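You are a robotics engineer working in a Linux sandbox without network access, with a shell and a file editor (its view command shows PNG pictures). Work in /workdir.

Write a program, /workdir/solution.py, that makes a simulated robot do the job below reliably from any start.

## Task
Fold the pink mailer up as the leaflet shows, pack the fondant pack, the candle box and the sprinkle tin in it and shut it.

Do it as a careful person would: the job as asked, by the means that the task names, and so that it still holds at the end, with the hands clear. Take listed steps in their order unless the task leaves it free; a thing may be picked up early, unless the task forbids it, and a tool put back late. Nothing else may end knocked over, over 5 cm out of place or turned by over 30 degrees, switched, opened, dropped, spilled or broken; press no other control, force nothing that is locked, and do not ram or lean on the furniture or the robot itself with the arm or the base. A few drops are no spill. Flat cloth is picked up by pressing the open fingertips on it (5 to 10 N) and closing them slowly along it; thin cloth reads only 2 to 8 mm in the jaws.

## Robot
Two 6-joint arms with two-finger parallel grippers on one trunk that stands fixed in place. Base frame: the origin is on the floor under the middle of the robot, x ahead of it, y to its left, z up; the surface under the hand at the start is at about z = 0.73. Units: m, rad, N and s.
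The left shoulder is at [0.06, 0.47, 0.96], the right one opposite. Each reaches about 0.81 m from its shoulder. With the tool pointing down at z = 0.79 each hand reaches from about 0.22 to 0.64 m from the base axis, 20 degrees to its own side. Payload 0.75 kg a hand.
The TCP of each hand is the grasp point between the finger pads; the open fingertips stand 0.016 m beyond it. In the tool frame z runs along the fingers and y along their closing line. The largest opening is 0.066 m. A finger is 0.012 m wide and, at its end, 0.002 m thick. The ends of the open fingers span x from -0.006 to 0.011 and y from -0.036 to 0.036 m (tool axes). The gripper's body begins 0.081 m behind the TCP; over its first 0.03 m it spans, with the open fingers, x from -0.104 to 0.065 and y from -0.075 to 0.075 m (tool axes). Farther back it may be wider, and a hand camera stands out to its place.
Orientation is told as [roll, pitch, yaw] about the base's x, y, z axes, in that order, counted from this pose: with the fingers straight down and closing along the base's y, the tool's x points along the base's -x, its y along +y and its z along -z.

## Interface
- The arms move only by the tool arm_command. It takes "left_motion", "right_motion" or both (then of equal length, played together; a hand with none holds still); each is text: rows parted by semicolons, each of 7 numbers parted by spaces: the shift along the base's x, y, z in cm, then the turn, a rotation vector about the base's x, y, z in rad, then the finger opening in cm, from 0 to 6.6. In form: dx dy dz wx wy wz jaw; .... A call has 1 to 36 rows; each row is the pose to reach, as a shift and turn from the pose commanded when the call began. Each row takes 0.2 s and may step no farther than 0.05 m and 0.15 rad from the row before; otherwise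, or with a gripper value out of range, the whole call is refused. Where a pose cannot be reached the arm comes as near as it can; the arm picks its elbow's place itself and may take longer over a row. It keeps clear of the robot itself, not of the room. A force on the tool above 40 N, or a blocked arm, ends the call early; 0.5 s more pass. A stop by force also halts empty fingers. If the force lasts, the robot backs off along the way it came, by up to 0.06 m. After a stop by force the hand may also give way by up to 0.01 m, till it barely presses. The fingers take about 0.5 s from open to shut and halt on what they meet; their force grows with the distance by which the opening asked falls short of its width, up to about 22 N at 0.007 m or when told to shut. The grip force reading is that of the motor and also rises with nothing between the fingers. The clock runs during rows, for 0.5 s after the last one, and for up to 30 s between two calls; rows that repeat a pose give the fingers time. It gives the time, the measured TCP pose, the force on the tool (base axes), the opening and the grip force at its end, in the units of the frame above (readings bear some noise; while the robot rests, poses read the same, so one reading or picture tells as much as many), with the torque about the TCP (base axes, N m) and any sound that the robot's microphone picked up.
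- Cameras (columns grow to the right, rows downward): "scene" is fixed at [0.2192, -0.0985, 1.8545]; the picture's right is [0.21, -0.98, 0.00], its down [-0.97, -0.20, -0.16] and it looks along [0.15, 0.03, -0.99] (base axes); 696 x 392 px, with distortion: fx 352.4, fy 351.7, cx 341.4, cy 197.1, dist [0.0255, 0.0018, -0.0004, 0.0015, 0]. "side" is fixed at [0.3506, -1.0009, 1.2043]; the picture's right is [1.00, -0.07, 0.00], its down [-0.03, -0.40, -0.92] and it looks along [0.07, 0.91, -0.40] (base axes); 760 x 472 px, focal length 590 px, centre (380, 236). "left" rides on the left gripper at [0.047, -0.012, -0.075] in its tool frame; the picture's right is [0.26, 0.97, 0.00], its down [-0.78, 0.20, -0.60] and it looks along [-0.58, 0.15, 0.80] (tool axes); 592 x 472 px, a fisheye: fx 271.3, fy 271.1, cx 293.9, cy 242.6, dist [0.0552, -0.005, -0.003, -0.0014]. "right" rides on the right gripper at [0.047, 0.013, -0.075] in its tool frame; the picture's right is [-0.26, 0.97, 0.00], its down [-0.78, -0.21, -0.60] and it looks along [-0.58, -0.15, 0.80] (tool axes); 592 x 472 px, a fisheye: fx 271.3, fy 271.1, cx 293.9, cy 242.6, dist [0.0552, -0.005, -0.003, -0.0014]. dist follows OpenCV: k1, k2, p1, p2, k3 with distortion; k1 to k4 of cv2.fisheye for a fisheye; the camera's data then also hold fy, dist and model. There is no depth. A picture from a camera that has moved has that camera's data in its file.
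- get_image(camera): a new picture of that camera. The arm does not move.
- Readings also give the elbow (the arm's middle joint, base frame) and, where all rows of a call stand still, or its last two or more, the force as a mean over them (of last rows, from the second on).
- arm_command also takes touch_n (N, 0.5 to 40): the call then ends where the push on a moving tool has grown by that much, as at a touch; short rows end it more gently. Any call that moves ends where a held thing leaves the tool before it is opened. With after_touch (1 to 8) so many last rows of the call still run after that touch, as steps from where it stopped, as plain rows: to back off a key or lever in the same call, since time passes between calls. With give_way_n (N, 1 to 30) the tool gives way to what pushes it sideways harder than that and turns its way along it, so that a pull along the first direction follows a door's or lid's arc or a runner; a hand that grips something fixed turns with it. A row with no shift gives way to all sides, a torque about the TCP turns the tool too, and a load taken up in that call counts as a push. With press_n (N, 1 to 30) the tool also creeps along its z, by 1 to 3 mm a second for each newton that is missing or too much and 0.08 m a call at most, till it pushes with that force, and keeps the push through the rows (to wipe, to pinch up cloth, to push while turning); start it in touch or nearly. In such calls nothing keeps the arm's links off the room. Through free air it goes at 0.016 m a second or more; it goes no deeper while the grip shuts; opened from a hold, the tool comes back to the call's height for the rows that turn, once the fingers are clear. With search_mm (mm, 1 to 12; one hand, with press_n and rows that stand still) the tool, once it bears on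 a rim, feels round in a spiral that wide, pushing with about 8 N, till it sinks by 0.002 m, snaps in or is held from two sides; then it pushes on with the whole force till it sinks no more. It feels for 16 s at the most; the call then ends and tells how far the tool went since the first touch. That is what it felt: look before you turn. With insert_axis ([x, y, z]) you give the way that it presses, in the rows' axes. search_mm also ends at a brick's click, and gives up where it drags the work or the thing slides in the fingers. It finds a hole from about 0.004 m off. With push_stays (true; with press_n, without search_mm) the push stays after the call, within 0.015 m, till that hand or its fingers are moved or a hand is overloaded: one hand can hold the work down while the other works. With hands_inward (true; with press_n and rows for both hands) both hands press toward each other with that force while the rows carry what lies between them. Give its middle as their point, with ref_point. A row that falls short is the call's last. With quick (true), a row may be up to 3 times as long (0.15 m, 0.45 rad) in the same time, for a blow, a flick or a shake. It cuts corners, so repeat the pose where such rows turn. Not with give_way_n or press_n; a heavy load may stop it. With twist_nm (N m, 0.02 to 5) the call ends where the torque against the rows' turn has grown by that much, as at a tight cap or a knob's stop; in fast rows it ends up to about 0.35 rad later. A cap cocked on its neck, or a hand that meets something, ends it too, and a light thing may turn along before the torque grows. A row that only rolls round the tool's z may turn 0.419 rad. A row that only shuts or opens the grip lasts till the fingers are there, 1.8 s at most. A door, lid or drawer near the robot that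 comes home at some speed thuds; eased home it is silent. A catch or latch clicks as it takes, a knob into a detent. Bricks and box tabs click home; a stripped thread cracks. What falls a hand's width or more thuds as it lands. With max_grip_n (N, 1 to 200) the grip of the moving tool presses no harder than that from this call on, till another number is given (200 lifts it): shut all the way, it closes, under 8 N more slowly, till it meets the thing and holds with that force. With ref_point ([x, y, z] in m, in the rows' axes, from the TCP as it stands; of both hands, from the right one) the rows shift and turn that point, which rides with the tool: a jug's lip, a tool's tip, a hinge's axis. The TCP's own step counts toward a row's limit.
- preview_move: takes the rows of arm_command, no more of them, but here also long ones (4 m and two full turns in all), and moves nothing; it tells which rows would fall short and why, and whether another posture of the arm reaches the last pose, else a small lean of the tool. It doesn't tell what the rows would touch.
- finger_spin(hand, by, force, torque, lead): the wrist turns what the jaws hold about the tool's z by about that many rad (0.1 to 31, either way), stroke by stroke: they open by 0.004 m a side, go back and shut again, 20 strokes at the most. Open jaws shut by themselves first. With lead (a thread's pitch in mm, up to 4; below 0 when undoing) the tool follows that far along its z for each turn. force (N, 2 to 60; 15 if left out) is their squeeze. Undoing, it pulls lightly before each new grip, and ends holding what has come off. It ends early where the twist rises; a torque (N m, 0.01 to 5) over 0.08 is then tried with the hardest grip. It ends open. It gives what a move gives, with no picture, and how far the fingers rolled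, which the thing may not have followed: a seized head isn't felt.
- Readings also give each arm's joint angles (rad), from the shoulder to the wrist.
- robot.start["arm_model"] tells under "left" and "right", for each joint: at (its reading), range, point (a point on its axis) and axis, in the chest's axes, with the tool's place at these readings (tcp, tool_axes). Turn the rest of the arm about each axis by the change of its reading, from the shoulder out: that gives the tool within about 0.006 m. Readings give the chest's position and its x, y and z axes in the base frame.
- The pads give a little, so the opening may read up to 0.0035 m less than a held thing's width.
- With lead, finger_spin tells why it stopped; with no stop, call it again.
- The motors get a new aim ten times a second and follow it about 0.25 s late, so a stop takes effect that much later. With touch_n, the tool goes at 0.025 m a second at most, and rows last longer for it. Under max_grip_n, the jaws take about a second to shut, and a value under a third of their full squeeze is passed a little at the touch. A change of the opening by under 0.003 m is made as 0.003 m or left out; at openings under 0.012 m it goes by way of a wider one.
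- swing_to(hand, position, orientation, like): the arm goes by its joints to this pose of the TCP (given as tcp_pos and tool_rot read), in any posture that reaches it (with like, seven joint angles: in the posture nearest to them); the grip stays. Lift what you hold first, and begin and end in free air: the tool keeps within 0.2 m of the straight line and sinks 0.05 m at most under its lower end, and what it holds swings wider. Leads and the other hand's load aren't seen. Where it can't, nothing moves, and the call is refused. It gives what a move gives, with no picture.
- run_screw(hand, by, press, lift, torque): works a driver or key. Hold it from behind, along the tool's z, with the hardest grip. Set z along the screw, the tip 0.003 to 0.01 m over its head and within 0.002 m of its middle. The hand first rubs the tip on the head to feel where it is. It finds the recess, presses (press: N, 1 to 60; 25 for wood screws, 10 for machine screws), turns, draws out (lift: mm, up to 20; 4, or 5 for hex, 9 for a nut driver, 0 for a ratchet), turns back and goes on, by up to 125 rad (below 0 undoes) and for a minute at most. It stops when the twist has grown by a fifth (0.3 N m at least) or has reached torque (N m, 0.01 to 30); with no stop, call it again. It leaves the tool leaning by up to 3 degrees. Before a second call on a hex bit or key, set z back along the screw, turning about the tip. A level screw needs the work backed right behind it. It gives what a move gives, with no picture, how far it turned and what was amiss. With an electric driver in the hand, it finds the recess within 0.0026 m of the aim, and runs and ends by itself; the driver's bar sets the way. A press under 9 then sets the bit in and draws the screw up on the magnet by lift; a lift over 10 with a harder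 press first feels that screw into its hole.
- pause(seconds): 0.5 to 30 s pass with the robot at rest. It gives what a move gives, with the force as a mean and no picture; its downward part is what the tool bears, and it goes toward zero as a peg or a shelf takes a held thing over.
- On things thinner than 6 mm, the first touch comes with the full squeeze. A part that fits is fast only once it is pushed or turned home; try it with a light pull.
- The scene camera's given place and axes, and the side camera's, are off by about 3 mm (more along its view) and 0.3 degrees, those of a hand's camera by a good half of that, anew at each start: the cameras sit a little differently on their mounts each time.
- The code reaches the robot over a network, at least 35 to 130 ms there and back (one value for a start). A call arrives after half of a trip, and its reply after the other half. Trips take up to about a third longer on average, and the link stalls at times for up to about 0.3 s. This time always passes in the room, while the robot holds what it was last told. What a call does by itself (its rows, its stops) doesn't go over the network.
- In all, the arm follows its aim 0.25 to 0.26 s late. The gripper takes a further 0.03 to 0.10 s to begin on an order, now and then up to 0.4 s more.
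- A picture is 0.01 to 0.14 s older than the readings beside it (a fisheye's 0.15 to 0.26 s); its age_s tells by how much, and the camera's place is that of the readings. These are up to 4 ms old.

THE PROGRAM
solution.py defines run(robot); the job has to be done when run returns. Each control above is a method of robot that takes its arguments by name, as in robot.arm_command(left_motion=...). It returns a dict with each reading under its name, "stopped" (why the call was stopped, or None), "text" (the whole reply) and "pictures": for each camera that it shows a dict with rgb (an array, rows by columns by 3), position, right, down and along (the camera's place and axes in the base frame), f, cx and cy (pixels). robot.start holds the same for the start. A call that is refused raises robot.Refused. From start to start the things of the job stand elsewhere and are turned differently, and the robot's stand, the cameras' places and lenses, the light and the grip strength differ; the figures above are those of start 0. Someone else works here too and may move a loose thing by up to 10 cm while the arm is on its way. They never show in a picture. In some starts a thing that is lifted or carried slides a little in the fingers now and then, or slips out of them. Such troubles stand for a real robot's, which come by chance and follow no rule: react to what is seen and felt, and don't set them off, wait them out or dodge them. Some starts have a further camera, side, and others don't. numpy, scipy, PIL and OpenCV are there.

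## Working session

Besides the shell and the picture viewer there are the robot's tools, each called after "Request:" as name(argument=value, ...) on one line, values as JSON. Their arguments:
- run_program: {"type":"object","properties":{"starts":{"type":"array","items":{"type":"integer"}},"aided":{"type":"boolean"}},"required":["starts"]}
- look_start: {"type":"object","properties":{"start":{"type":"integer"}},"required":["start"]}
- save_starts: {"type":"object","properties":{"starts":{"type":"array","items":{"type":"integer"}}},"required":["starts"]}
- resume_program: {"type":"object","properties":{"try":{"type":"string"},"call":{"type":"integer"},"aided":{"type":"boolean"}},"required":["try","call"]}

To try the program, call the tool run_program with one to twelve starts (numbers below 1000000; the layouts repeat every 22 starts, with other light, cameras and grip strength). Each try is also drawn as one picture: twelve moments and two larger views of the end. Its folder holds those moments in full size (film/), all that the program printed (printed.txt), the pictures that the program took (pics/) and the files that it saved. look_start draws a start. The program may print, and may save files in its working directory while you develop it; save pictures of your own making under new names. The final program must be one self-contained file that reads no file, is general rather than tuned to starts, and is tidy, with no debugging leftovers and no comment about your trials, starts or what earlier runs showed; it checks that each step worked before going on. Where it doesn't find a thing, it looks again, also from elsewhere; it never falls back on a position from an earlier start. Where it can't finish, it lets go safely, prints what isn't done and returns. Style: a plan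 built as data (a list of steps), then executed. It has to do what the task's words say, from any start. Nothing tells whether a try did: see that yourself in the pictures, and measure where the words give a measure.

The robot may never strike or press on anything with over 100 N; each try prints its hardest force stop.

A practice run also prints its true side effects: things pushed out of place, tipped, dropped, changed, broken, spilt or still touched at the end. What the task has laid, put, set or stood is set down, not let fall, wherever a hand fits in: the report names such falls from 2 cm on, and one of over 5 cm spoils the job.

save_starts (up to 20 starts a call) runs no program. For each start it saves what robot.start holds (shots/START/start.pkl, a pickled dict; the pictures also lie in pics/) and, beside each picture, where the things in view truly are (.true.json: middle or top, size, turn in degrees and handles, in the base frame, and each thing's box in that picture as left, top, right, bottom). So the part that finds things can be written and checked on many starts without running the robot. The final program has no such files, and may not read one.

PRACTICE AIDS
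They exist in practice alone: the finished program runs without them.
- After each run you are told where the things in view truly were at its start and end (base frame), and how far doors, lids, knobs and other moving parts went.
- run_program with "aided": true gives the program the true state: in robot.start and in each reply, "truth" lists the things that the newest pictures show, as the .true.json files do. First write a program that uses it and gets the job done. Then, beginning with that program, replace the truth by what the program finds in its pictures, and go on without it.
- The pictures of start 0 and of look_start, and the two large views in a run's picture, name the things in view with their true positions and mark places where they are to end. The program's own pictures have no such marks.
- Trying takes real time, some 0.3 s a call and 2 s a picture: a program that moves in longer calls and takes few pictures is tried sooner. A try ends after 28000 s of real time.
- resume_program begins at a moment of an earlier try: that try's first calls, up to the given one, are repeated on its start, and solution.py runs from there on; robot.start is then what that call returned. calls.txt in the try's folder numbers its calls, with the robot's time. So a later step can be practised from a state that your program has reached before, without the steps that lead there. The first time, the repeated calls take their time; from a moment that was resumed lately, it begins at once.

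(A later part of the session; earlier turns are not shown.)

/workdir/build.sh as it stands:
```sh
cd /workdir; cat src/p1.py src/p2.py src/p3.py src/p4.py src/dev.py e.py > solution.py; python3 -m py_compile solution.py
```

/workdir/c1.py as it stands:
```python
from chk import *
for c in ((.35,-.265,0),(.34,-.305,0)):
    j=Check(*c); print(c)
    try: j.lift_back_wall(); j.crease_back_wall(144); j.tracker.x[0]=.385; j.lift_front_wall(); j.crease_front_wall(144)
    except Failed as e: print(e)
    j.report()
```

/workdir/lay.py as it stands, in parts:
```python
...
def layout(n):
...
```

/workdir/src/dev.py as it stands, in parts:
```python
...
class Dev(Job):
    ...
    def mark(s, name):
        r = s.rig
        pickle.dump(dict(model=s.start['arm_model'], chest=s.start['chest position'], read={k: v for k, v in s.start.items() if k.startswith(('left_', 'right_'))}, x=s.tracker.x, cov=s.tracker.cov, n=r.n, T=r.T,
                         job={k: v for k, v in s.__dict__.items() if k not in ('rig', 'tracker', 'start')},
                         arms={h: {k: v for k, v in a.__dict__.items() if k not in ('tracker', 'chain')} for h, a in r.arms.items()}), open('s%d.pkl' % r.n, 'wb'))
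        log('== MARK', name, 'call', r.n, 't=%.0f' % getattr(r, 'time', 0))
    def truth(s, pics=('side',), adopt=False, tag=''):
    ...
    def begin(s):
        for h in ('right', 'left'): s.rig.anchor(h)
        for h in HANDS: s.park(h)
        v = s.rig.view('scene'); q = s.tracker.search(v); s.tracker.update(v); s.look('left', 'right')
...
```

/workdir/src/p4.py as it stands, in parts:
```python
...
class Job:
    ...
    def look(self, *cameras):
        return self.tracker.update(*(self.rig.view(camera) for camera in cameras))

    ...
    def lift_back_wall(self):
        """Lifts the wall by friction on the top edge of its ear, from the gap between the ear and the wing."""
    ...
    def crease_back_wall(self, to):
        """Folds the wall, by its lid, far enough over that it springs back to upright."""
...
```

View /workdir/start0/pics/000_side.png

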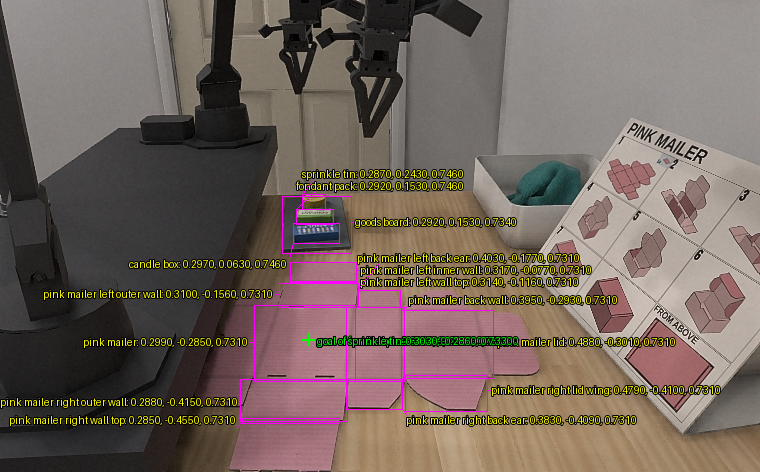

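```bash
cd /workdir && cat lay.py && python3 - <<'E'
from lay import *
for n in range(22):
    try: print(n, layout(n))
    except Exception as e: print(n,e); break
E
cat mock.py | head -50
```

```text
import json,glob,numpy as np
def layout(n):
    T={}
    for f in glob.glob('/workdir/shots/%d/pics/*.true.json'%n):
        d=json.load(open(f)); T.update({t['name']:t for t in (d if isinstance(d,list) else d['things'])})
    m=T['pink mailer']; b=T.get('goods board')
    if b: c=np.array(b['centre'][:2]); a=np.radians(b['yaw'])
    else:
        c=np.array(T['fondant pack']['centre'][:2]); d=np.array((T.get('candle box') or T['sprinkle tin'])['centre'][:2])-c; a=np.arctan2(d[1],d[0])+np.pi/2
    R=np.array([[np.cos(a),-np.sin(a)],[np.sin(a),np.cos(a)]])
    return T,m['centre'][:2],m['yaw']+90,c+np.array([[.065,.14],[-.065,.14],[-.065,-.14],[.065,-.14]])@R.T
if __name__=='__main__':
    for n in range(22):
        T,c,a,B=layout(n); i=np.argsort(B[:,1])[:2]; print(n,c,a,B[i].round(3).tolist(),[(k[:4],T[k]['centre'][:2]) for k in ('candle box','sprinkle tin') if k in T])
0 ({'pink mailer': {'name': 'pink mailer', 'centre': [0.299, -0.285, 0.731], 'size': [0.186, 0.118, 0.003], 'yaw': -95.0, 'tilt': 0, 'foot_top_z': [0.73, 0.733], 'box': [20, 6, 165, 155]}, 'fondant pack': {'name': 'fondant pack', 'centre': [0.292, 0.153, 0.746], 'size': [0.075, 0.046, 0.017], 'yaw': 178.0, 'tilt': 0, 'foot_top_z': [0.738, 0.755], 'box': [352, 96, 409, 158]}, 'pink mailer inside': {'name': 'pink mailer inside', 'top': [0.303, -0.286, 0.733], 'size': [0.142, 0.091], 'yaw': -95.0}, 'candle box': {'name': 'candle box', 'centre': [0.297, 0.063, 0.746], 'size': [0.085, 0.045, 0.017], 'yaw': -173.0, 'tilt': 0, 'foot_top_z': [0.738, 0.755], 'box': [296, 80, 343, 148]}, 'sprinkle tin': {'name': 'sprinkle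 tin', 'centre': [0.287, 0.243, 0.746], 'size': [0.05, 0.05, 0.017], 'yaw': -177.0, 'tilt': 0, 'foot_top_z': [0.738, 0.755], 'box': [414, 123, 453, 163]}, 'pink mailer back wall': {'name': 'pink mailer back wall', 'centre': [0.395, -0.293, 0.731], 'moves': 'turns', 'axis': [-0.08, -1.0, 0.0], 'pivot': [0.358, -0.29, 0.731], 'now': -0.0, 'shut_open': [90.0, 0.0], 'box': [39, 90, 145, 181]}, 'pink mailer left inner wall': {'name': 'pink mailer left inner wall', 'centre': [0.317, -0.077, 0.731], 'handles': [[0.319, -0.049, 0.731]], 'moves': 'turns', 'axis': [1.0, -0.08, 0.0], 'pivot': [0.314, -0.113, 0.731], 'now': 0.0, 'shut_open': [90.0, 0.0], 'box': [184, 57, 250, 150]}, 'goods board': {'name': 'goods board', 'centre': [0.292, 0.153, 0.734], 'size': [0.13, 0.28, 0.008], 'yaw': -177.0, 'tilt': 0, 'foot_top_z': [0.73, 0.738], 'box': [273, 59, 480, 187]}, 'pink mailer right back ear': {'name': 'pink mailer right back ear', 'centre': [0.383, -0.409, 0.731], 'handles': [[0.378, -0.429, 0.731]], 'moves': 'turns', 'axis': [-1.0, 0.08, 0.0], 'pivot': [0.387, -0.383, 0.731], 'now': 0.0, 'shut_open': [90.0, 0.0], 'box': [22, 104, 62, 160]}, 'pink mailer lid': {'name': 'pink mailer lid', 'centre': [0.488, -0.301, 0.731], 'moves': 'turns', 'axis': [-0.08, -1.0, 0.0], 'pivot': [0.431, -0.296, 0.731], 'now': -0.0, 'shut_open': [90.0, 0.0], 'box': [52, 141, 128, 183]}, 'pink mailer left wall top': {'name': 'pink mailer left wall top', 'centre': [0.314, -0.116, 0.731], 'moves': 'turns', 'axis': [1.0, -0.08, 0.0], 'pivot': [0.313, -0.12, 0.731], 'now': 0.0, 'shut_open': [90.0, 0.0], 'box': [181, 60, 198, 138]}, 'pink mailer right lid wing': {'name': 'pink mailer right lid wing', 'centre': [0.479, -0.41, 0.731], 'handles': [[0.487, -0.44, 0.731]], 'moves': 'turns', 'axis': [-1.0, 0.08, 0.0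], 'pivot': [0.479, -0.383, 0.731], 'now': 0.0, 'shut_open': [90.0, 0.0], 'box': [35, 153, 62, 183]}, 'pink mailer right outer wall': {'name': 'pink mailer right outer wall', 'centre': [0.288, -0.415, 0.731], 'moves': 'turns', 'axis': [-1.0, 0.08, 0.0], 'pivot': [0.291, -0.378, 0.731], 'now': -0.0, 'shut_open': [90.0, 0.0], 'box': [-5, 17, 81, 135]}, 'pink mailer left back ear': {'name': 'pink mailer left back ear', 'centre': [0.403, -0.177, 0.731], 'handles': [[0.401, -0.157, 0.731]], 'moves': 'turns', 'axis': [1.0, -0.08, 0.0], 'pivot': [0.403, -0.204, 0.731], 'now': 0.0, 'shut_open': [90.0, 0.0], 'box': [132, 127, 169, 169]}, 'pink mailer left outer wall': {'name': 'pink mailer left outer wall', 'centre': [0.31, -0.156, 0.731], 'moves': 'turns', 'axis': [1.0, -0.08, 0.0], 'pivot': [0.307, -0.192, 0.731], 'now': -0.0, 'shut_open': [90.0, 0.0], 'box': [129, 42, 199, 146]}, 'pink mailer right wall top': {'name': 'pink mailer right wall top', 'centre': [0.285, -0.455, 0.731], 'moves': 'turns', 'axis': [-1.0, 0.08, 0.0], 'pivot': [0.285, -0.451, 0.731], 'now': 0.0, 'shut_open': [90.0, 0.0], 'box': [-3, 33, 49, 121]}}, [0.299, -0.285], -5.0, array([[0.23441611, 0.00979003],
       [0.36423795, 0.0165937 ],
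       [0.34958389, 0.29620997],
       [0.21976205, 0.2894063 ]]))
1 ({'pink mailer': {'name': 'pink mailer', 'centre': [0.335, -0.217, 0.731], 'size': [0.186, 0.118, 0.003], 'yaw': -118.0, 'tilt': 0, 'foot_top_z': [0.73, 0.733], 'box': [4, -25, 159, 161]}, 'fondant pack': {'name': 'fondant pack', 'centre': [0.411, 0.199, 0.746], 'size': [0.075, 0.046, 0.017], 'yaw': 54.0, 'tilt': 0, 'foot_top_z': [0.738, 0.755], 'box': [295, 147, 351, 206]}, 'pink mailer inside': {'name': 'pink mailer inside', 'top': [0.339, -0.219, 0.733], 'size': [0.142, 0.091], 'yaw': -118.0}, 'candle box': {'name': 'candle box', 'centre': [0.333, 0.244, 0.746], 'size': [0.085, 0.045, 0.017], 'yaw': 63.0, 'tilt': 0, 'foot_top_z': [0.738, 0.755], 'box': [338, 99, 408, 171]}, 'sprinkle tin': {'name': 'sprinkle tin', 'centre': [0.488, 0.153, 0.746], 'size': [0.05, 0.05, 0.017], 'yaw': 59.0, 'tilt': 0, 'foot_top_z': [0.738, 0.755], 'box': [262, 198, 295, 231]}, 'pink mailer left front ear': {'name': 'pink mailer left front ear', 'centre': [0.306, -0.07, 0.731], 'handles': [[0.319, -0.054, 0.731]], 'moves': 'turns', 'axis': [0.89, -0.46, 0.0], 'pivot': [0.291, -0.093, 0.731], 'now': -0.0, 'shut_open': [90.0, 0.0], 'box': [120, 22, 184, 96]}, 'pink mailer left outer wall': {'name': 'pink mailer left outer wall', 'centre': [0.395, -0.102, 0.731], 'moves': 'turns', 'axis': [0.89, -0.46, 0.0], 'pivot': [0.378, -0.134, 0.731], 'now': -0.0, 'shut_open': [90.0, 0.0], 'box': [91, 64, 172, 170]}, 'goods board': {'name': 'goods board', 'centre': [0.411, 0.199, 0.734], 'size': [0.13, 0.28, 0.008], 'yaw': 59.0, 'tilt': 0, 'foot_top_z': [0.73, 0.738], 'box': [227, 72, 428, 254]}, 'pink mailer front wall': {'name': 'pink mailer front wall', 'centre': [0.251, -0.173, 0.731], 'moves': 'turns', 'axis': [0.46, 0.89, 0.0],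 'pivot': [0.283, -0.189, 0.731], 'now': 0.0, 'shut_open': [90.0, 0.0], 'box': [15, -65, 188, 110]}, 'pink mailer left wall top': {'name': 'pink mailer left wall top', 'centre': [0.414, -0.066, 0.731], 'moves': 'turns', 'axis': [0.89, -0.46, 0.0], 'pivot': [0.412, -0.069, 0.731], 'now': 0.0, 'shut_open': [90.0, 0.0], 'box': [130, 103, 167, 165]}, 'pink mailer left inner wall': {'name': 'pink mailer left inner wall', 'centre': [0.432, -0.032, 0.731], 'handles': [[0.445, -0.006, 0.731]], 'moves': 'turns', 'axis': [0.89, -0.46, 0.0], 'pivot': [0.415, -0.063, 0.731], 'now': 0.0, 'shut_open': [90.0, 0.0], 'box': [134, 101, 209, 164]}, 'pink mailer left back ear': {'name': 'pink mailer left back ear', 'centre': [0.472, -0.157, 0.731], 'handles': [[0.478, -0.137, 0.731]], 'moves': 'turns', 'axis': [0.89, -0.46, 0.0], 'pivot': [0.462, -0.182, 0.731], 'now': 0.0, 'shut_open': [90.0, 0.0], 'box': [81, 134, 121, 173]}, 'pink mailer back wall': {'name': 'pink mailer back wall', 'centre': [0.42, -0.261, 0.731], 'moves': 'turns', 'axis': [-0.46, -0.89, 0.0], 'pivot': [0.387, -0.244, 0.731], 'now': -0.0, 'shut_open': [90.0, 0.0], 'box': [4, 49, 114, 186]}, 'pink mailer right front ear': {'name': 'pink mailer right front ear', 'centre': [0.198, -0.276, 0.731], 'handles': [[0.192, -0.296, 0.731]], 'moves': 'turns', 'axis': [-0.89, 0.46, 0.0], 'pivot': [0.208, -0.252, 0.731], 'now': -0.0, 'shut_open': [90.0, 0.0], 'box': [16, -31, 78, 37]}, 'pink mailer right outer wall': {'name': 'pink mailer right outer wall', 'centre': [0.275, -0.332, 0.731], 'moves': 'turns', 'axis': [-0.89, 0.46, 0.0], 'pivot': [0.292, -0.299, 0.731], 'now': -0.0, 'shut_open': [90.0, 0.0], 'box': [-9, -17, 69, 100]}, 'pink mailer right back ear': {'name': 'pink mailer right back ear', 'centre': [0.364, -0.364, 0.731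], 'handles': [[0.351, -0.38, 0.731]], 'moves': 'turns', 'axis': [-0.89, 0.46, 0.0], 'pivot': [0.379, -0.341, 0.731], 'now': 0.0, 'shut_open': [90.0, 0.0], 'box': [-8, 59, 34, 128]}}, [0.335, -0.217], -28.0, array([[0.32447405, 0.32682121],
       [0.2575191 , 0.21538946],
       [0.49752595, 0.07117879],
       [0.5644809 , 0.18261054]]))
2 ({'pink mailer': {'name': 'pink mailer', 'centre': [0.278, -0.087, 0.731], 'size': [0.186, 0.118, 0.003], 'yaw': -104.0, 'tilt': 0, 'foot_top_z': [0.73, 0.733], 'box': [1, -34, 84, 69]}, 'fondant pack': {'name': 'fondant pack', 'centre': [0.436, 0.239, 0.746], 'size': [0.075, 0.046, 0.017], 'yaw': -142.0, 'tilt': 0, 'foot_top_z': [0.738, 0.755], 'box': [168, 79, 246, 163]}, 'pink mailer inside': {'name': 'pink mailer inside', 'top': [0.282, -0.088, 0.733], 'size': [0.142, 0.091], 'yaw': -104.0}, 'candle box': {'name': 'candle box', 'centre': [0.498, 0.173, 0.746], 'size': [0.085, 0.045, 0.017], 'yaw': -133.0, 'tilt': 0, 'foot_top_z': [0.738, 0.755], 'box': [111, 118, 182, 176]}, 'sprinkle tin': {'name': 'sprinkle tin', 'centre': [0.375, 0.305, 0.746], 'size': [0.05, 0.05, 0.017], 'yaw': -137.0, 'tilt': 0, 'foot_top_z': [0.738, 0.755], 'box': [255, 52, 309, 103]}, 'goods board': {'name': 'goods board', 'centre': [0.436, 0.239, 0.734], 'size': [0.13, 0.28, 0.008], 'yaw': -137.0, 'tilt': 0, 'foot_top_z': [0.73, 0.738], 'box': [93, 3, 356, 195]}, 'pink mailer left back ear': {'name': 'pink mailer left back ear', 'centre': [0.399, 0.003, 0.731], 'handles': [[0.4, 0.023, 0.731]], 'moves': 'turns', 'axis': [0.97, -0.25, 0.0], 'pivot': [0.394, -0.024, 0.731], 'now': 0.0, 'shut_open': [90.0, 0.0], 'box': [19, 28, 83, 110]}, 'pink mailer back wall': {'name': 'pink mailer back wall', 'centre': [0.371, -0.111, 0.731], 'moves': 'turns', 'axis': [-0.25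, -0.97, 0.0], 'pivot': [0.336, -0.102, 0.731], 'now': -0.0, 'shut_open': [90.0, 0.0], 'box': [-15, 9, 66, 120]}, 'pink mailer left outer wall': {'name': 'pink mailer left outer wall', 'centre': [0.311, 0.039, 0.731], 'moves': 'turns', 'axis': [0.97, -0.25, 0.0], 'pivot': [0.302, 0.004, 0.731], 'now': -0.0, 'shut_open': [90.0, 0.0], 'box': [12, -55, 134, 88]}, 'pink mailer left wall top': {'name': 'pink mailer left wall top', 'centre': [0.321, 0.078, 0.731], 'moves': 'turns', 'axis': [0.97, -0.25, 0.0], 'pivot': [0.32, 0.074, 0.731], 'now': 0.0, 'shut_open': [90.0, 0.0], 'box': [71, -40, 127, 60]}, 'pink mailer left lid wing': {'name': 'pink mailer left lid wing', 'centre': [0.489, -0.028, 0.731], 'handles': [[0.507, -0.003, 0.731]], 'moves': 'turns', 'axis': [0.97, -0.25, 0.0], 'pivot': [0.481, -0.054, 0.731], 'now': 0.0, 'shut_open': [90.0, 0.0], 'box': [12, 81, 70, 174]}, 'pink mailer lid': {'name': 'pink mailer lid', 'centre': [0.462, -0.134, 0.731], 'moves': 'turns', 'axis': [-0.25, -0.97, 0.0], 'pivot': [0.406, -0.12, 0.731], 'now': -0.0, 'shut_open': [90.0, 0.0], 'box': [-26, 54, 53, 182]}, 'pink mailer left inner wall': {'name': 'pink mailer left inner wall', 'centre': [0.33, 0.116, 0.731], 'handles': [[0.337, 0.143, 0.731]], 'moves': 'turns', 'axis': [0.97, -0.25, 0.0], 'pivot': [0.321, 0.081, 0.731], 'now': 0.0, 'shut_open': [90.0, 0.0], 'box': [69, -54, 186, 87]}, 'pink mailer left front ear': {'name': 'pink mailer left front ear', 'centre': [0.216, 0.049, 0.731], 'handles': [[0.225, 0.068, 0.731]], 'moves': 'turns', 'axis': [0.97, -0.25, 0.0], 'pivot': [0.208, 0.024, 0.731], 'now': -0.0, 'shut_open': [90.0, 0.0]}, 'pink mailer front wall': {'name': 'pink mailer front wall', 'centre': [0.186, -0.063, 0.731], 'moves': 'turns', 'axis': [0.25, 0.97, 0.0], 'pivot':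 [0.221, -0.072, 0.731], 'now': 0.0, 'shut_open': [90.0, 0.0]}, 'pink mailer right back ear': {'name': 'pink mailer right back ear', 'centre': [0.341, -0.223, 0.731], 'handles': [[0.332, -0.242, 0.731]], 'moves': 'turns', 'axis': [-0.97, 0.25, 0.0], 'pivot': [0.349, -0.198, 0.731], 'now': 0.0, 'shut_open': [90.0, 0.0]}}, [0.278, -0.087], -14.0, array([[0.48394178, 0.09228059],
       [0.57901776, 0.18094038],
       [0.38805822, 0.38571941],
       [0.29298224, 0.29705962]]))
3 ({'pink mailer': {'name': 'pink mailer', 'centre': [0.361, -0.303, 0.731], 'size': [0.186, 0.118, 0.003], 'yaw': -83.0, 'tilt': 0, 'foot_top_z': [0.73, 0.733], 'box': [15, 79, 136, 181]}, 'fondant pack': {'name': 'fondant pack', 'centre': [0.397, 0.067, 0.746], 'size': [0.075, 0.046, 0.017], 'yaw': -99.0, 'tilt': 0, 'foot_top_z': [0.738, 0.755], 'box': [260, 154, 315, 196]}, 'pink mailer inside': {'name': 'pink mailer inside', 'top': [0.364, -0.303, 0.733], 'size': [0.142, 0.091], 'yaw': -83.0}, 'candle box': {'name': 'candle box', 'centre': [0.486, 0.06, 0.746], 'size': [0.085, 0.045, 0.017], 'yaw': -90.0, 'tilt': 0, 'foot_top_z': [0.738, 0.755], 'box': [248, 207, 303, 240]}, 'sprinkle tin': {'name': 'sprinkle tin', 'centre': [0.307, 0.074, 0.746], 'size': [0.05, 0.05, 0.017], 'yaw': -94.0, 'tilt': 0, 'foot_top_z': [0.738, 0.755], 'box': [284, 100, 321, 136]}, 'pink mailer right outer wall': {'name': 'pink mailer right outer wall', 'centre': [0.377, -0.432, 0.731], 'moves': 'turns', 'axis': [-0.99, -0.13, 0.0], 'pivot': [0.372, -0.396, 0.731], 'now': -0.0, 'shut_open': [90.0, 0.0], 'box': [-8, 98, 57, 185]}, 'pink mailer front wall': {'name': 'pink mailer front wall', 'centre': [0.266, -0.316, 0.731], 'moves': 'turns', 'axis': [-0.13, 0.99, 0.0], 'pivot': [0.302, -0.311, 0.731], 'now': 0.0, 'shut_open':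 [90.0, 0.0], 'box': [6, 31, 125, 126]}, 'pink mailer right front ear': {'name': 'pink mailer right front ear', 'centre': [0.282, -0.431, 0.731], 'handles': [[0.288, -0.451, 0.731]], 'moves': 'turns', 'axis': [-0.99, -0.13, 0.0], 'pivot': [0.276, -0.405, 0.731], 'now': -0.0, 'shut_open': [90.0, 0.0], 'box': [-5, 63, 42, 125]}, 'pink mailer back wall': {'name': 'pink mailer back wall', 'centre': [0.455, -0.291, 0.731], 'moves': 'turns', 'axis': [0.13, -0.99, 0.0], 'pivot': [0.419, -0.296, 0.731], 'now': -0.0, 'shut_open': [90.0, 0.0], 'box': [44, 160, 123, 182]}, 'pink mailer right back ear': {'name': 'pink mailer right back ear', 'centre': [0.469, -0.407, 0.731], 'handles': [[0.467, -0.428, 0.731]], 'moves': 'turns', 'axis': [-0.99, -0.13, 0.0], 'pivot': [0.467, -0.38, 0.731], 'now': 0.0, 'shut_open': [90.0, 0.0], 'box': [34, 173, 47, 181]}, 'pink mailer right wall top': {'name': 'pink mailer right wall top', 'centre': [0.382, -0.472, 0.731], 'moves': 'turns', 'axis': [-0.99, -0.13, 0.0], 'pivot': [0.382, -0.468, 0.731], 'now': 0.0, 'shut_open': [90.0, 0.0], 'box': [-7, 111, 30, 178]}, 'pink mailer right inner wall': {'name': 'pink mailer right inner wall', 'centre': [0.387, -0.511, 0.731], 'handles': [[0.391, -0.539, 0.731]], 'moves': 'turns', 'axis': [-0.99, -0.13, 0.0], 'pivot': [0.383, -0.475, 0.731], 'now': 0.0, 'shut_open': [90.0, 0.0], 'box': [-24, 112, 28, 182]}, 'pink mailer left outer wall': {'name': 'pink mailer left outer wall', 'centre': [0.344, -0.174, 0.731], 'moves': 'turns', 'axis': [0.99, 0.13, 0.0], 'pivot': [0.349, -0.211, 0.731], 'now': -0.0, 'shut_open': [90.0, 0.0], 'box': [97, 78, 174, 169]}, 'pink mailer left front ear': {'name': 'pink mailer left front ear', 'centre': [0.252, -0.2, 0.731], 'handles': [[0.254, -0.179, 0.731]], 'moves': 'turns', 'axis':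 [0.99, 0.13, 0.0], 'pivot': [0.254, -0.226, 0.731], 'now': -0.0, 'shut_open': [90.0, 0.0], 'box': [88, 33, 151, 96]}, 'pink mailer left back ear': {'name': 'pink mailer left back ear', 'centre': [0.439, -0.176, 0.731], 'handles': [[0.433, -0.156, 0.731]], 'moves': 'turns', 'axis': [0.99, 0.13, 0.0], 'pivot': [0.445, -0.202, 0.731], 'now': 0.0, 'shut_open': [90.0, 0.0], 'box': [121, 162, 145, 167]}, 'pink mailer right lid wing': {'name': 'pink mailer right lid wing', 'centre': [0.562, -0.388, 0.731], 'handles': [[0.577, -0.415, 0.731]], 'moves': 'turns', 'axis': [-0.99, -0.13, 0.0], 'pivot': [0.557, -0.361, 0.731], 'now': 0.0, 'shut_open': [90.0, 0.0]}}, [0.361, -0.303], 7.0, array([[ 0.26252765,  0.14277722],
< truncated lines 28-91 >
....343, 0.731], 'moves': 'turns', 'axis': [-0.17, -0.99, 0.0], 'pivot': [0.387, -0.336, 0.731], 'now': -0.0, 'shut_open': [90.0, 0.0], 'box': [4, 102, 106, 202]}, 'pink mailer left back ear': {'name': 'pink mailer left back ear', 'centre': [0.441, -0.228, 0.731], 'handles': [[0.441, -0.207, 0.731]], 'moves': 'turns', 'axis': [0.99, -0.17, 0.0], 'pivot': [0.439, -0.254, 0.731], 'now': 0.0, 'shut_open': [90.0, 0.0], 'box': [92, 162, 127, 187]}, 'pink mailer left outer wall': {'name': 'pink mailer left outer wall', 'centre': [0.351, -0.198, 0.731], 'moves': 'turns', 'axis': [0.99, -0.17, 0.0], 'pivot': [0.345, -0.234, 0.731], 'now': -0.0, 'shut_open': [90.0, 0.0], 'box': [95, 73, 168, 183]}, 'pink mailer front wall': {'name': 'pink mailer front wall', 'centre': [0.235, -0.31, 0.731], 'moves': 'turns', 'axis': [0.17, 0.99, 0.0], 'pivot': [0.27, -0.316, 0.731], 'now': 0.0, 'shut_open': [90.0, 0.0], 'box': [-6, -41, 160, 126]}, 'pink mailer left inner wall': {'name': 'pink mailer left inner wall', 'centre': [0.364, -0.12, 0.731], 'handles': [[0.369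, -0.092, 0.731]], 'moves': 'turns', 'axis': [0.99, -0.17, 0.0], 'pivot': [0.358, -0.156, 0.731], 'now': 0.0, 'shut_open': [90.0, 0.0], 'box': [144, 100, 218, 177]}, 'goods board': {'name': 'goods board', 'centre': [0.432, 0.081, 0.734], 'size': [0.13, 0.28, 0.008], 'yaw': -125.0, 'tilt': 0, 'foot_top_z': [0.73, 0.738], 'box': [210, 144, 405, 302]}, 'pink mailer left wall top': {'name': 'pink mailer left wall top', 'centre': [0.358, -0.159, 0.731], 'moves': 'turns', 'axis': [0.99, -0.17, 0.0], 'pivot': [0.357, -0.162, 0.731], 'now': 0.0, 'shut_open': [90.0, 0.0], 'box': [140, 104, 165, 177]}, 'pink mailer right back ear': {'name': 'pink mailer right back ear', 'centre': [0.401, -0.457, 0.731], 'handles': [[0.394, -0.476, 0.731]], 'moves': 'turns', 'axis': [-0.99, 0.17, 0.0], 'pivot': [0.408, -0.431, 0.731], 'now': 0.0, 'shut_open': [90.0, 0.0], 'box': [-13, 113, 24, 176]}, 'pink mailer lid': {'name': 'pink mailer lid', 'centre': [0.515, -0.359, 0.731], 'moves': 'turns', 'axis': [-0.17, -0.99, 0.0], 'pivot': [0.459, -0.349, 0.731], 'now': -0.0, 'shut_open': [90.0, 0.0], 'box': [13, 161, 67, 203]}, 'pink mailer right outer wall': {'name': 'pink mailer right outer wall', 'centre': [0.306, -0.454, 0.731], 'moves': 'turns', 'axis': [-0.99, 0.17, 0.0], 'pivot': [0.313, -0.418, 0.731], 'now': -0.0, 'shut_open': [90.0, 0.0], 'box': [-20, 30, 46, 144]}, 'pink mailer left front ear': {'name': 'pink mailer left front ear', 'centre': [0.256, -0.195, 0.731], 'handles': [[0.263, -0.176, 0.731]], 'moves': 'turns', 'axis': [0.99, -0.17, 0.0], 'pivot': [0.249, -0.221, 0.731], 'now': -0.0, 'shut_open': [90.0, 0.0], 'box': [109, 22, 171, 100]}}, [0.329, -0.326], -10.0, array([[ 0.50939882, -0.05254558],
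       [ 0.58396375,  0.05394418],
       [ 0.35460118,  0.21454558],
       [ 0.28003625,  0.10805582]]))
20 ({'pink mailer': {'name': 'pink mailer', 'centre': [0.268, -0.295, 0.731], 'size': [0.186, 0.118, 0.003], 'yaw': -73.0, 'tilt': 0, 'foot_top_z': [0.73, 0.733], 'box': [-11, -56, 138, 107]}, 'fondant pack': {'name': 'fondant pack', 'centre': [0.359, 0.106, 0.746], 'size': [0.075, 0.046, 0.017], 'yaw': 83.0, 'tilt': 0, 'foot_top_z': [0.738, 0.755], 'box': [289, 97, 367, 157]}, 'pink mailer inside': {'name': 'pink mailer inside', 'top': [0.271, -0.293, 0.733], 'size': [0.142, 0.091], 'yaw': -73.0}, 'candle box': {'name': 'candle box', 'centre': [0.269, 0.109, 0.746], 'size': [0.085, 0.045, 0.017], 'yaw': 92.0, 'tilt': 0, 'foot_top_z': [0.738, 0.755], 'box': [305, 17, 404, 81]}, 'sprinkle tin': {'name': 'sprinkle tin', 'centre': [0.449, 0.103, 0.746], 'size': [0.05, 0.05, 0.017], 'yaw': 88.0, 'tilt': 0, 'foot_top_z': [0.738, 0.755], 'box': [286, 177, 327, 218]}, 'goods board': {'name': 'goods board', 'centre': [0.359, 0.106, 0.734], 'size': [0.13, 0.28, 0.008], 'yaw': 88.0, 'tilt': 0, 'foot_top_z': [0.73, 0.738], 'box': [249, -11, 441, 235]}, 'pink mailer left lid wing': {'name': 'pink mailer left lid wing', 'centre': [0.417, -0.135, 0.731], 'handles': [[0.419, -0.104, 0.731]], 'moves': 'turns', 'axis': [0.96, 0.29, 0.0], 'pivot': [0.423, -0.161, 0.731], 'now': 0.0, 'shut_open': [90.0, 0.0], 'box': [86, 96, 164, 172]}, 'pink mailer left inner wall': {'name': 'pink mailer left inner wall', 'centre': [0.206, -0.095, 0.731], 'handles': [[0.198, -0.068, 0.731]], 'moves': 'turns', 'axis': [0.96, 0.29, 0.0], 'pivot': [0.217, -0.129, 0.731], 'now': 0.0, 'shut_open': [90.0, 0.0], 'box': [90, -77, 230, 41]}, 'pink mailer left back ear': {'name': 'pink mailer left back ear', 'centre':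 [0.323, -0.156, 0.731], 'handles': [[0.314, -0.137, 0.731]], 'moves': 'turns', 'axis': [0.96, 0.29, 0.0], 'pivot': [0.333, -0.18, 0.731], 'now': 0.0, 'shut_open': [90.0, 0.0], 'box': [70, 31, 146, 112]}, 'pink mailer back wall': {'name': 'pink mailer back wall', 'centre': [0.359, -0.267, 0.731], 'moves': 'turns', 'axis': [0.29, -0.96, 0.0], 'pivot': [0.324, -0.277, 0.731], 'now': -0.0, 'shut_open': [90.0, 0.0], 'box': [-12, 39, 118, 154]}, 'pink mailer left wall top': {'name': 'pink mailer left wall top', 'centre': [0.218, -0.132, 0.731], 'moves': 'turns', 'axis': [0.96, 0.29, 0.0], 'pivot': [0.219, -0.136, 0.731], 'now': 0.0, 'shut_open': [90.0, 0.0], 'box': [84, -69, 183, 43]}, 'pink mailer lid': {'name': 'pink mailer lid', 'centre': [0.449, -0.239, 0.731], 'moves': 'turns', 'axis': [0.29, -0.96, 0.0], 'pivot': [0.394, -0.256, 0.731], 'now': -0.0, 'shut_open': [90.0, 0.0], 'box': [11, 101, 124, 188]}, 'pink mailer right back ear': {'name': 'pink mailer right back ear', 'centre': [0.392, -0.378, 0.731], 'handles': [[0.394, -0.399, 0.731]], 'moves': 'turns', 'axis': [-0.96, -0.29, 0.0], 'pivot': [0.386, -0.352, 0.731], 'now': 0.0, 'shut_open': [90.0, 0.0], 'box': [-23, 88, 27, 157]}, 'pink mailer left outer wall': {'name': 'pink mailer left outer wall', 'centre': [0.229, -0.17, 0.731], 'moves': 'turns', 'axis': [0.96, 0.29, 0.0], 'pivot': [0.24, -0.205, 0.731], 'now': -0.0, 'shut_open': [90.0, 0.0], 'box': [25, -68, 182, 76]}, 'pink mailer right lid wing': {'name': 'pink mailer right lid wing', 'centre': [0.48, -0.344, 0.731], 'handles': [[0.5, -0.368, 0.731]], 'moves': 'turns', 'axis': [-0.96, -0.29, 0.0], 'pivot': [0.471, -0.318, 0.731], 'now': 0.0, 'shut_open': [90.0, 0.0], 'box': [6, 138, 36, 181]}, 'pink mailer right outer wall': {'name': 'pink mailer right outer wall',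 'centre': [0.306, -0.419, 0.731], 'moves': 'turns', 'axis': [-0.96, -0.29, 0.0], 'pivot': [0.295, -0.384, 0.731], 'now': -0.0, 'shut_open': [90.0, 0.0], 'box': [-12, 79, 7, 110]}}, [0.268, -0.295], 17.0, array([[0.22135375, 0.17584633],
       [0.21681682, 0.04592553],
       [0.49664625, 0.03615367],
       [0.50118318, 0.16607447]]))
21 ({'pink mailer': {'name': 'pink mailer', 'centre': [0.305, -0.291, 0.731], 'size': [0.186, 0.118, 0.003], 'yaw': -90.0, 'tilt': 0, 'foot_top_z': [0.73, 0.733], 'box': [-21, -8, 107, 150]}, 'fondant pack': {'name': 'fondant pack', 'centre': [0.479, 0.157, 0.746], 'size': [0.075, 0.046, 0.017], 'yaw': -37.0, 'tilt': 0, 'foot_top_z': [0.738, 0.755], 'box': [299, 195, 363, 253]}, 'pink mailer inside': {'name': 'pink mailer inside', 'top': [0.309, -0.291, 0.733], 'size': [0.142, 0.091], 'yaw': -90.0}, 'candle box': {'name': 'candle box', 'centre': [0.527, 0.233, 0.746], 'size': [0.085, 0.045, 0.017], 'yaw': -28.0, 'tilt': 0, 'foot_top_z': [0.738, 0.755], 'box': [342, 238, 380, 285]}, 'sprinkle tin': {'name': 'sprinkle tin', 'centre': [0.431, 0.081, 0.746], 'size': [0.05, 0.05, 0.017], 'yaw': -32.0, 'tilt': 0, 'foot_top_z': [0.738, 0.755], 'box': [255, 161, 299, 207]}, 'goods board': {'name': 'goods board', 'centre': [0.479, 0.157, 0.734], 'size': [0.13, 0.28, 0.008], 'yaw': -32.0, 'tilt': 0, 'foot_top_z': [0.73, 0.738], 'box': [213, 114, 393, 291]}, 'pink mailer left inner wall': {'name': 'pink mailer left inner wall', 'centre': [0.306, -0.082, 0.731], 'handles': [[0.306, -0.054, 0.731]], 'moves': 'turns', 'axis': [1.0, 0.0, 0.0], 'pivot': [0.306, -0.118, 0.731], 'now': 0.0, 'shut_open': [90.0, 0.0], 'box': [85, -3, 195, 126]}, 'pink mailer left wall top': {'name': 'pink mailer left wall top', 'centre': [0.306, -0.121, 0.731], 'moves': 'turns',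 'axis': [1.0, 0.0, 0.0], 'pivot': [0.306, -0.125, 0.731], 'now': 0.0, 'shut_open': [90.0, 0.0], 'box': [80, 6, 145, 122]}, 'pink mailer left back ear': {'name': 'pink mailer left back ear', 'centre': [0.4, -0.175, 0.731], 'handles': [[0.396, -0.154, 0.731]], 'moves': 'turns', 'axis': [1.0, 0.0, 0.0], 'pivot': [0.402, -0.201, 0.731], 'now': 0.0, 'shut_open': [90.0, 0.0], 'box': [55, 109, 111, 173]}, 'pink mailer left outer wall': {'name': 'pink mailer left outer wall', 'centre': [0.305, -0.161, 0.731], 'moves': 'turns', 'axis': [1.0, 0.0, 0.0], 'pivot': [0.305, -0.198, 0.731], 'now': -0.0, 'shut_open': [90.0, 0.0], 'box': [24, -8, 148, 140]}, 'pink mailer back wall': {'name': 'pink mailer back wall', 'centre': [0.401, -0.291, 0.731], 'moves': 'turns', 'axis': [0.0, -1.0, 0.0], 'pivot': [0.364, -0.291, 0.731], 'now': -0.0, 'shut_open': [90.0, 0.0], 'box': [-25, 88, 89, 192]}, 'pink mailer left lid wing': {'name': 'pink mailer left lid wing', 'centre': [0.495, -0.182, 0.731], 'handles': [[0.506, -0.154, 0.731]], 'moves': 'turns', 'axis': [1.0, 0.0, 0.0], 'pivot': [0.493, -0.209, 0.731], 'now': 0.0, 'shut_open': [90.0, 0.0], 'box': [67, 168, 98, 193]}, 'pink mailer lid': {'name': 'pink mailer lid', 'centre': [0.495, -0.291, 0.731], 'moves': 'turns', 'axis': [0.0, -1.0, 0.0], 'pivot': [0.437, -0.291, 0.731], 'now': -0.0, 'shut_open': [90.0, 0.0], 'box': [-5, 152, 78, 207]}, 'pink mailer left front ear': {'name': 'pink mailer left front ear', 'centre': [0.211, -0.174, 0.731], 'handles': [[0.215, -0.154, 0.731]], 'moves': 'turns', 'axis': [1.0, 0.0, 0.0], 'pivot': [0.209, -0.201, 0.731], 'now': -0.0, 'shut_open': [90.0, 0.0], 'box': [25, -53, 130, 47]}, 'pink mailer front wall': {'name': 'pink mailer front wall', 'centre': [0.21, -0.291, 0.731], 'moves': 'turns', 'axis': [0.0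, 1.0, 0.0], 'pivot': [0.246, -0.291, 0.731], 'now': 0.0, 'shut_open': [90.0, 0.0], 'box': [8, -39, 94, 54]}, 'pink mailer right back ear': {'name': 'pink mailer right back ear', 'centre': [0.399, -0.408, 0.731], 'handles': [[0.395, -0.428, 0.731]], 'moves': 'turns', 'axis': [-1.0, 0.0, 0.0], 'pivot': [0.401, -0.381, 0.731], 'now': 0.0, 'shut_open': [90.0, 0.0], 'box': [-26, 120, 5, 177]}}, [0.305, -0.291], 0.0, array([[0.60831182, 0.24128198],
       [0.49806557, 0.31017149],
       [0.34968818, 0.07271802],
       [0.45993443, 0.00382851]]))
"""dry run of solution.py: ideal tracking, reports reach / plate / table / hand-hand problems. usage: mock.py start"""
import sys,pickle,json,glob,runpy,numpy as np
from scipy.spatial import cKDTree
from scipy.spatial.transform import Rotation as Rot
from kin import *
R0=np.diag([-1.,1,-1])
def box(x,y,z,d=0.012):
    g=[np.linspace(a,b,max(2,int(abs(b-a)/d)+1)) for a,b in (x,y,z)]; P=np.stack(np.meshgrid(*g,indexing='ij'),-1); m=np.ones(P.shape[:3],bool); m[1:-1,1:-1,1:-1]=0; return P[m]
BODY=np.vstack([box((-.03,.03),(-.075,.075),(-.111,-.081)),box((-.104,-.03),(-.025,.025),(-.13,-.081)),box((.03,.065),(-.03,.03),(-.10,-.062)),box((-.03,.03),(-.04,.04),(-.2,-.111))])
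def hand_pts(gap):
    P=[]
    for s in (1,-1):
        for d in np.arange(0,0.098,0.004):
            w=.006+min(d,.06)*.36; t=.002+min(d,.06)*.38
            P+=[(x,s*(gap/2+y),.016-d) for x in np.linspace(-w,w,2+int(w/.004)) for y in (0,t)]
    return np.vstack([P,BODY])
class Mock:
    class Refused(Exception): pass
    def __init__(s,n):
        s.start=pickle.load(open('shots/%d/start.pkl'%n,'rb')); T=[]
        for f in glob.glob('shots/%d/pics/*.true.json'%n): d=json.load(open(f)); T+=d if isinstance(d,list) else d['things']
        s.T=s.start['truth']=T; s.start['mock']=s; s.K={h:Kin(s.start['arm_model'][h]) for h in ('left','right')}
        s.q={h:s.K[h].q0.copy() for h in s.K}; s.gap={h:.066 for h in s.K}; s.c={h:s.K[h].fk(s.q[h]) for h in s.K}; s.t=0; s.n=0
    def out(s):
        o={'stopped':None,'text':'','time_s':s.t,'truth':s.T,'pictures':{c:None for c in ('left','right','side','scene')}}
        for h in s.K:
            p,R=s.K[h].fk(s.q[h]); o.update({h+'_tcp_pos':p,h+'_tool_rot':Rot.from_matrix(R@R0).as_euler('xyz'),h+'_finger_gap':s.gap[h],h+'_ft_force':[0,0,0],h+'_wrist_torque':[0,0,0],h+'_finger_force':0,h+'_joint angles':np.insert(s.q[h],2,0)})
        return o
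    def check(s,hs,bad):
        W={}
        for h in s.K:
            p,R,_,J=s.K[h].fk(s.q[h],True); W[h]=(hand_pts(s.gap[h])@R.T+p,np.vstack([np.linspace(J[2],J[4],12),np.linspace(J[4],J[5],4)]))
        def note(k,v): bad[k]=min(bad.get(k,9e9),round(v))
        for h in hs:
            P,L=W[h]; e=np.linalg.norm(s.K[h].fk(s.q[h])[0]-s.c[h][0])
            r=np.linalg.norm(s.K[h].fk(s.q[h],True)[3][4]-s.K[h].pt[1])
            if e>1e-3 or r>0.59: note(h[0]+' reach',-r*1000)
            if (s.q[h]<s.K[h].rng[:,0]).any() or (s.q[h]>s.K[h].rng[:,1]).any(): bad[h[0]+' limit']=s.q[h].round(2)
            if abs(s.q[h][4])<0.2: note(h[0]+' wrist-singular',abs(s.q[h][4])*57)
            d=np.linalg.norm(np.maximum(np.c_[P[:,0]-.18,np.abs(P[:,2]-.803)-.03],0),axis=1).min()
            if d<0.015: note(h[0]+' plate',d*1000)
            d=P[-len(BODY):,2].min()-.73
            if d<0.012: note(h[0]+' table',d*1000)
        d=min(cKDTree(W['left'][0]).query(W['right'][0])[0].min(),cKDTree(W['left'][1]).query(W['right'][0])[0].min()-.035,cKDTree(W['right'][1]).query(W['left'][0])[0].min()-.035,cKDTree(W['right'][1]).query(W['left'][1])[0].min()-.07)
        if d<0.02: note('hands',d*1000)
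    def rep(s,bad):
        s.n+=1
        if bad:
            f=sys._getframe()
            while f.f_code.co_name in ('rep','arm_command','swing_to','move','swing','go','play','send'): f=f.f_back
```

```bash
cd /workdir && python3 lay.py | cut -c1-110 && cat > e.py <<'E'
STATE = None
def script(j):
    j.begin(); j.mark('begun')
    j.lift_back_wall(); j.truth(); j.look('scene', 'left', 'right'); j.mark('back lifted')
    j.crease_back_wall(144); j.truth(); j.look('scene', 'left', 'right'); j.mark('back creased')
E
sh build.sh && python3 c1.py | head -8
```

```text
0 [0.299, -0.285] -5.0 [[0.234, 0.01], [0.364, 0.017]] [('cand', [0.297, 0.063]), ('spri', [0.287, 0.243])]
1 [0.335, -0.217] -28.0 [[0.498, 0.071], [0.564, 0.183]] [('cand', [0.333, 0.244]), ('spri', [0.488, 0.153])]
2 [0.278, -0.087] -14.0 [[0.484, 0.092], [0.579, 0.181]] [('cand', [0.498, 0.173]), ('spri', [0.375, 0.305])]
3 [0.361, -0.303] 7.0 [[0.531, -0.009], [0.252, 0.013]] [('cand', [0.486, 0.06]), ('spri', [0.307, 0.074])]
4 [0.371, -0.265] 1.0 [[0.556, 0.0], [0.682, 0.029]] [('cand', [0.568, 0.239]), ('spri', [0.609, 0.063])]
5 [0.372, -0.189] -15.0 [[0.51, 0.102], [0.39, 0.151]] [('cand', [0.537, 0.339]), ('spri', [0.469, 0.173])]
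6 [0.339, -0.312] 1.0 [[0.597, -0.087], [0.467, -0.081]] [('cand', [0.534, -0.034]), ('spri', [0.542, 0.146])]
7 [0.306, -0.347] -56.0 [[0.36, -0.003], [0.268, 0.089]] [('cand', [0.477, 0.206]), ('spri', [0.35, 0.078])]
8 [0.371, -0.272] -16.0 [[0.23, 0.051], [0.509, 0.075]] [('cand', [0.274, 0.12]), ('spri', [0.454, 0.136])]
9 [0.438, -0.268] -29.0 [[0.464, 0.005], [0.582, 0.06]] [('cand', [0.503, 0.078]), ('spri', [0.426, 0.24])]
10 [0.288, -0.285] 2.0 [[0.514, 0.001], [0.257, 0.111]] [('cand', [0.493, 0.081]), ('spri', [0.328, 0.152])]
11 [0.4, -0.264] -42.0 [[0.23, 0.058], [0.485, 0.172]] [('cand', [0.249, 0.137]), ('spri', [0.413, 0.21])]
12 [0.366, -0.311] 15.0 [[0.578, -0.002], [0.31, 0.08]] [('cand', [0.549, 0.074]), ('spri', [0.377, 0.127])]
13 [0.347, -0.303] 11.0 [[0.481, -0.113], [0.6, -0.063]] [('cand', [0.521, -0.042]), ('spri', [0.451, 0.124])]
14 [0.28, -0.275] 6.0 [[0.433, 0.012], [0.514, 0.113]] [('cand', [0.434, 0.094]), ('spri', [0.293, 0.206])]
15 [0.419, -0.211] -20.0 [[0.53, 0.015], [0.655, 0.05]] [('cand', [0.53, 0.253]), ('spri', [0.579, 0.08])]
16 [0.35, -0.341] -6.0 [[0.342, -0.049], [0.273, 0.061]] [('cand', [0.503, 0.128]), ('spri', [0.35, 0.033])]
17 [0.359, -0.189] -14.0 [[0.428, 0.097], [0.346, 0.198]] [('cand', [0.426, 0.179]), ('spri', [0.565, 0.293])]
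18 [0.309, -0.138] 31.0 [[0.449, 0.105], [0.557, 0.177]] [('cand', [0.476, 0.183]), ('spri', [0.374, 0.331])]
19 [0.329, -0.326] -10.0 [[0.509, -0.053], [0.584, 0.054]] [('cand', [0.506, 0.03]), ('spri', [0.358, 0.132])]
20 [0.268, -0.295] 17.0 [[0.497, 0.036], [0.217, 0.046]] [('cand', [0.269, 0.109]), ('spri', [0.449, 0.103])]
21 [0.305, -0.291] 0.0 [[0.46, 0.004], [0.35, 0.073]] [('cand', [0.527, 0.233]), ('spri', [0.431, 0.081])]
(0.35, -0.265, 0)
  lift_back_wall:130 r left wing/tip -1 @60; hands rail-d405 2 @75; lid/finger 4 @60; lid/rail -1 @75; tuck/rail -0 @75; left wing/finger -1 @75
  lift_back_wall:132 r hands rail-d405 1; lid/rail -1; tuck/rail -1; left back ear/tip -1; left wing/finger -1; lid/finger 5
  lift_back_wall:135 r hands rail-d405 1
  crease_back_wall:152 r tuck/finger 1 @40
  hold:74 r tuck/rail -1; lid/rail -1; right wing/rail 3
  hold:76 r lid/rail -1; tuck/rail -1
  hold:77 r back/rail -0; lid/rail -1
```

Request:
run_program(starts=[3], aided=true)

```text
start 3: the program crashed; ended at 7 s after 7 calls; force stops 0; side effects: none; picture: runs/025_start3/film.png
truly, at the start (base frame, m): pink mailer middle [0.361, -0.303, 0.731], turned -83.0 degrees; fondant pack middle [0.397, 0.067, 0.746], turned -99.0 degrees; pink mailer inside top [0.364, -0.303, 0.733], turned -83.0 degrees; candle box middle [0.486, 0.06, 0.746], turned -90.0 degrees; sprinkle tin middle [0.307, 0.074, 0.746], turned -94.0 degrees; pink mailer right outer wall middle [0.377, -0.432, 0.731], turned to -0.0 degrees (shut 90.0, open 0.0); pink mailer front wall middle [0.266, -0.316, 0.731], turned to 0.0 degrees (shut 90.0, open 0.0); pink mailer right front ear middle [0.282, -0.431, 0.731], turned to -0.0 degrees (shut 90.0, open 0.0);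 pink mailer back wall middle [0.455, -0.291, 0.731], turned to -0.0 degrees (shut 90.0, open 0.0); pink mailer right back ear middle [0.469, -0.407, 0.731], turned to 0.0 degrees (shut 90.0, open 0.0); pink mailer right wall top middle [0.382, -0.472, 0.731], turned to 0.0 degrees (shut 90.0, open 0.0); pink mailer right inner wall middle [0.387, -0.511, 0.731], turned to 0.0 degrees (shut 90.0, open 0.0); pink mailer left outer wall middle [0.344, -0.174, 0.731], turned to -0.0 degrees (shut 90.0, open 0.0); pink mailer left front ear middle [0.252, -0.2, 0.731], turned to -0.0 degrees (shut 90.0, open 0.0); pink mailer left back ear middle [0.439, -0.176, 0.731], turned to 0.0 degrees (shut 90.0, open 0.0); pink mailer right lid wing middle [0.562, -0.388, 0.731], turned to 0.0 degrees (shut 90.0, open 0.0)
truly, at the end (base frame, m): pink mailer middle [0.361, -0.303, 0.731], turned -83.0 degrees; fondant pack middle [0.397, 0.067, 0.746], turned -99.0 degrees; pink mailer inside top [0.364, -0.303, 0.733], turned -83.0 degrees; candle box middle [0.486, 0.06, 0.746], turned -90.0 degrees; sprinkle tin middle [0.307, 0.074, 0.746], turned -94.0 degrees; pink mailer right front ear middle [0.282, -0.431, 0.731], turned to -0.0 degrees (shut 90.0, open 0.0); pink mailer right wall top middle [0.382, -0.472, 0.731], turned to 0.0 degrees (shut 90.0, open 0.0); pink mailer right inner wall middle [0.387, -0.511, 0.731], turned to 0.0 degrees (shut 90.0, open 0.0); pink mailer right outer wall middle [0.377, -0.432, 0.731], turned to -0.0 degrees (shut 90.0, open 0.0); pink mailer front wall middle [0.266, -0.316, 0.731], turned to 0.0 degrees (shut 90.0, open 0.0); goods board middle [0.397, 0.067, 0.734], turned -94.0 degrees; pink mailer right back ear middle [0.469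, -0.407, 0.731], turned to 0.0 degrees (shut 90.0, open 0.0); pink mailer back wall middle [0.455, -0.291, 0.731], turned to -0.0 degrees (shut 90.0, open 0.0); pink mailer left front ear middle [0.252, -0.2, 0.731], turned to -0.0 degrees (shut 90.0, open 0.0); pink mailer right lid wing middle [0.562, -0.388, 0.731], turned to 0.0 degrees (shut 90.0, open 0.0); pink mailer left inner wall middle [0.334, -0.096, 0.731], turned to 0.0 degrees (shut 90.0, open 0.0)
truly, parts that move: pink mailer right outer wall turns from 90 (shut) to 0 (open) degrees: -0 at the start, -0 to -0 on the way, -0 at the end; pink mailer front wall turns from 90 (shut) to 0 (open) degrees: 0 at the start, 0 to 0 on the way, 0 at the end; pink mailer right front ear turns from 90 (shut) to 0 (open) degrees: -0 at the start, -0 to -0 on the way, -0 at the end; pink mailer back wall turns from 90 (shut) to 0 (open) degrees: -0 at the start, -0 to -0 on the way, -0 at the end; pink mailer right back ear turns from 90 (shut) to 0 (open) degrees: 0 at the start, 0 to 0 on the way, 0 at the end; pink mailer right wall top turns from 90 (shut) to 0 (open) degrees: 0 at the start, 0 to 0 on the way, 0 at the end; pink mailer right inner wall turns from 90 (shut) to 0 (open) degrees: 0 at the start, 0 to 0 on the way, 0 at the end; pink mailer left outer wall turns from 90 (shut) to 0 (open) degrees: -0 at the start, -0 to -0 on the way, -0 at the end
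Traceback (most recent call last):
  File "solution.py", line 821, in run
    try: script(j)
         ~~~~~~^^^
  File "solution.py", line 826, in script
    j.begin(); j.mark('begun')
               ~~~~~~^^^^^^^^^
  File "solution.py", line 788, in mark
    pickle.dump(dict(model=s.start['arm_model'], chest=s.start['chest position'], read={k: v for k, v in s.start.items() if k.startswith(('left_', 'right_'))}, x=s.tracker.x, cov=s.tracker.cov, n=r.n, T=r.T,
    ~~~~~~~~~~~^^^^^^^^^^^^^^^^^^^^^^^^^^^^^^^^^^^^^^^^^^^^^^^^^^^^^^^^^^^^^^^^^^^^^^^^^^^^^^^^^^^^^^^^^^^^^^^^^^^^^^^^^^^^^^^^^^^^^^^^^^^^^^^^^^^^^^^^^^^^^^^^^^^^^^^^^^^^^^^^^^^^^^^^^^^^^^^^^^^^^^^^^^^^^^^^
_pickle.PicklingError: Can't pickle <class '<run_path>.Pose'>: import of module '<run_path>' failed
```

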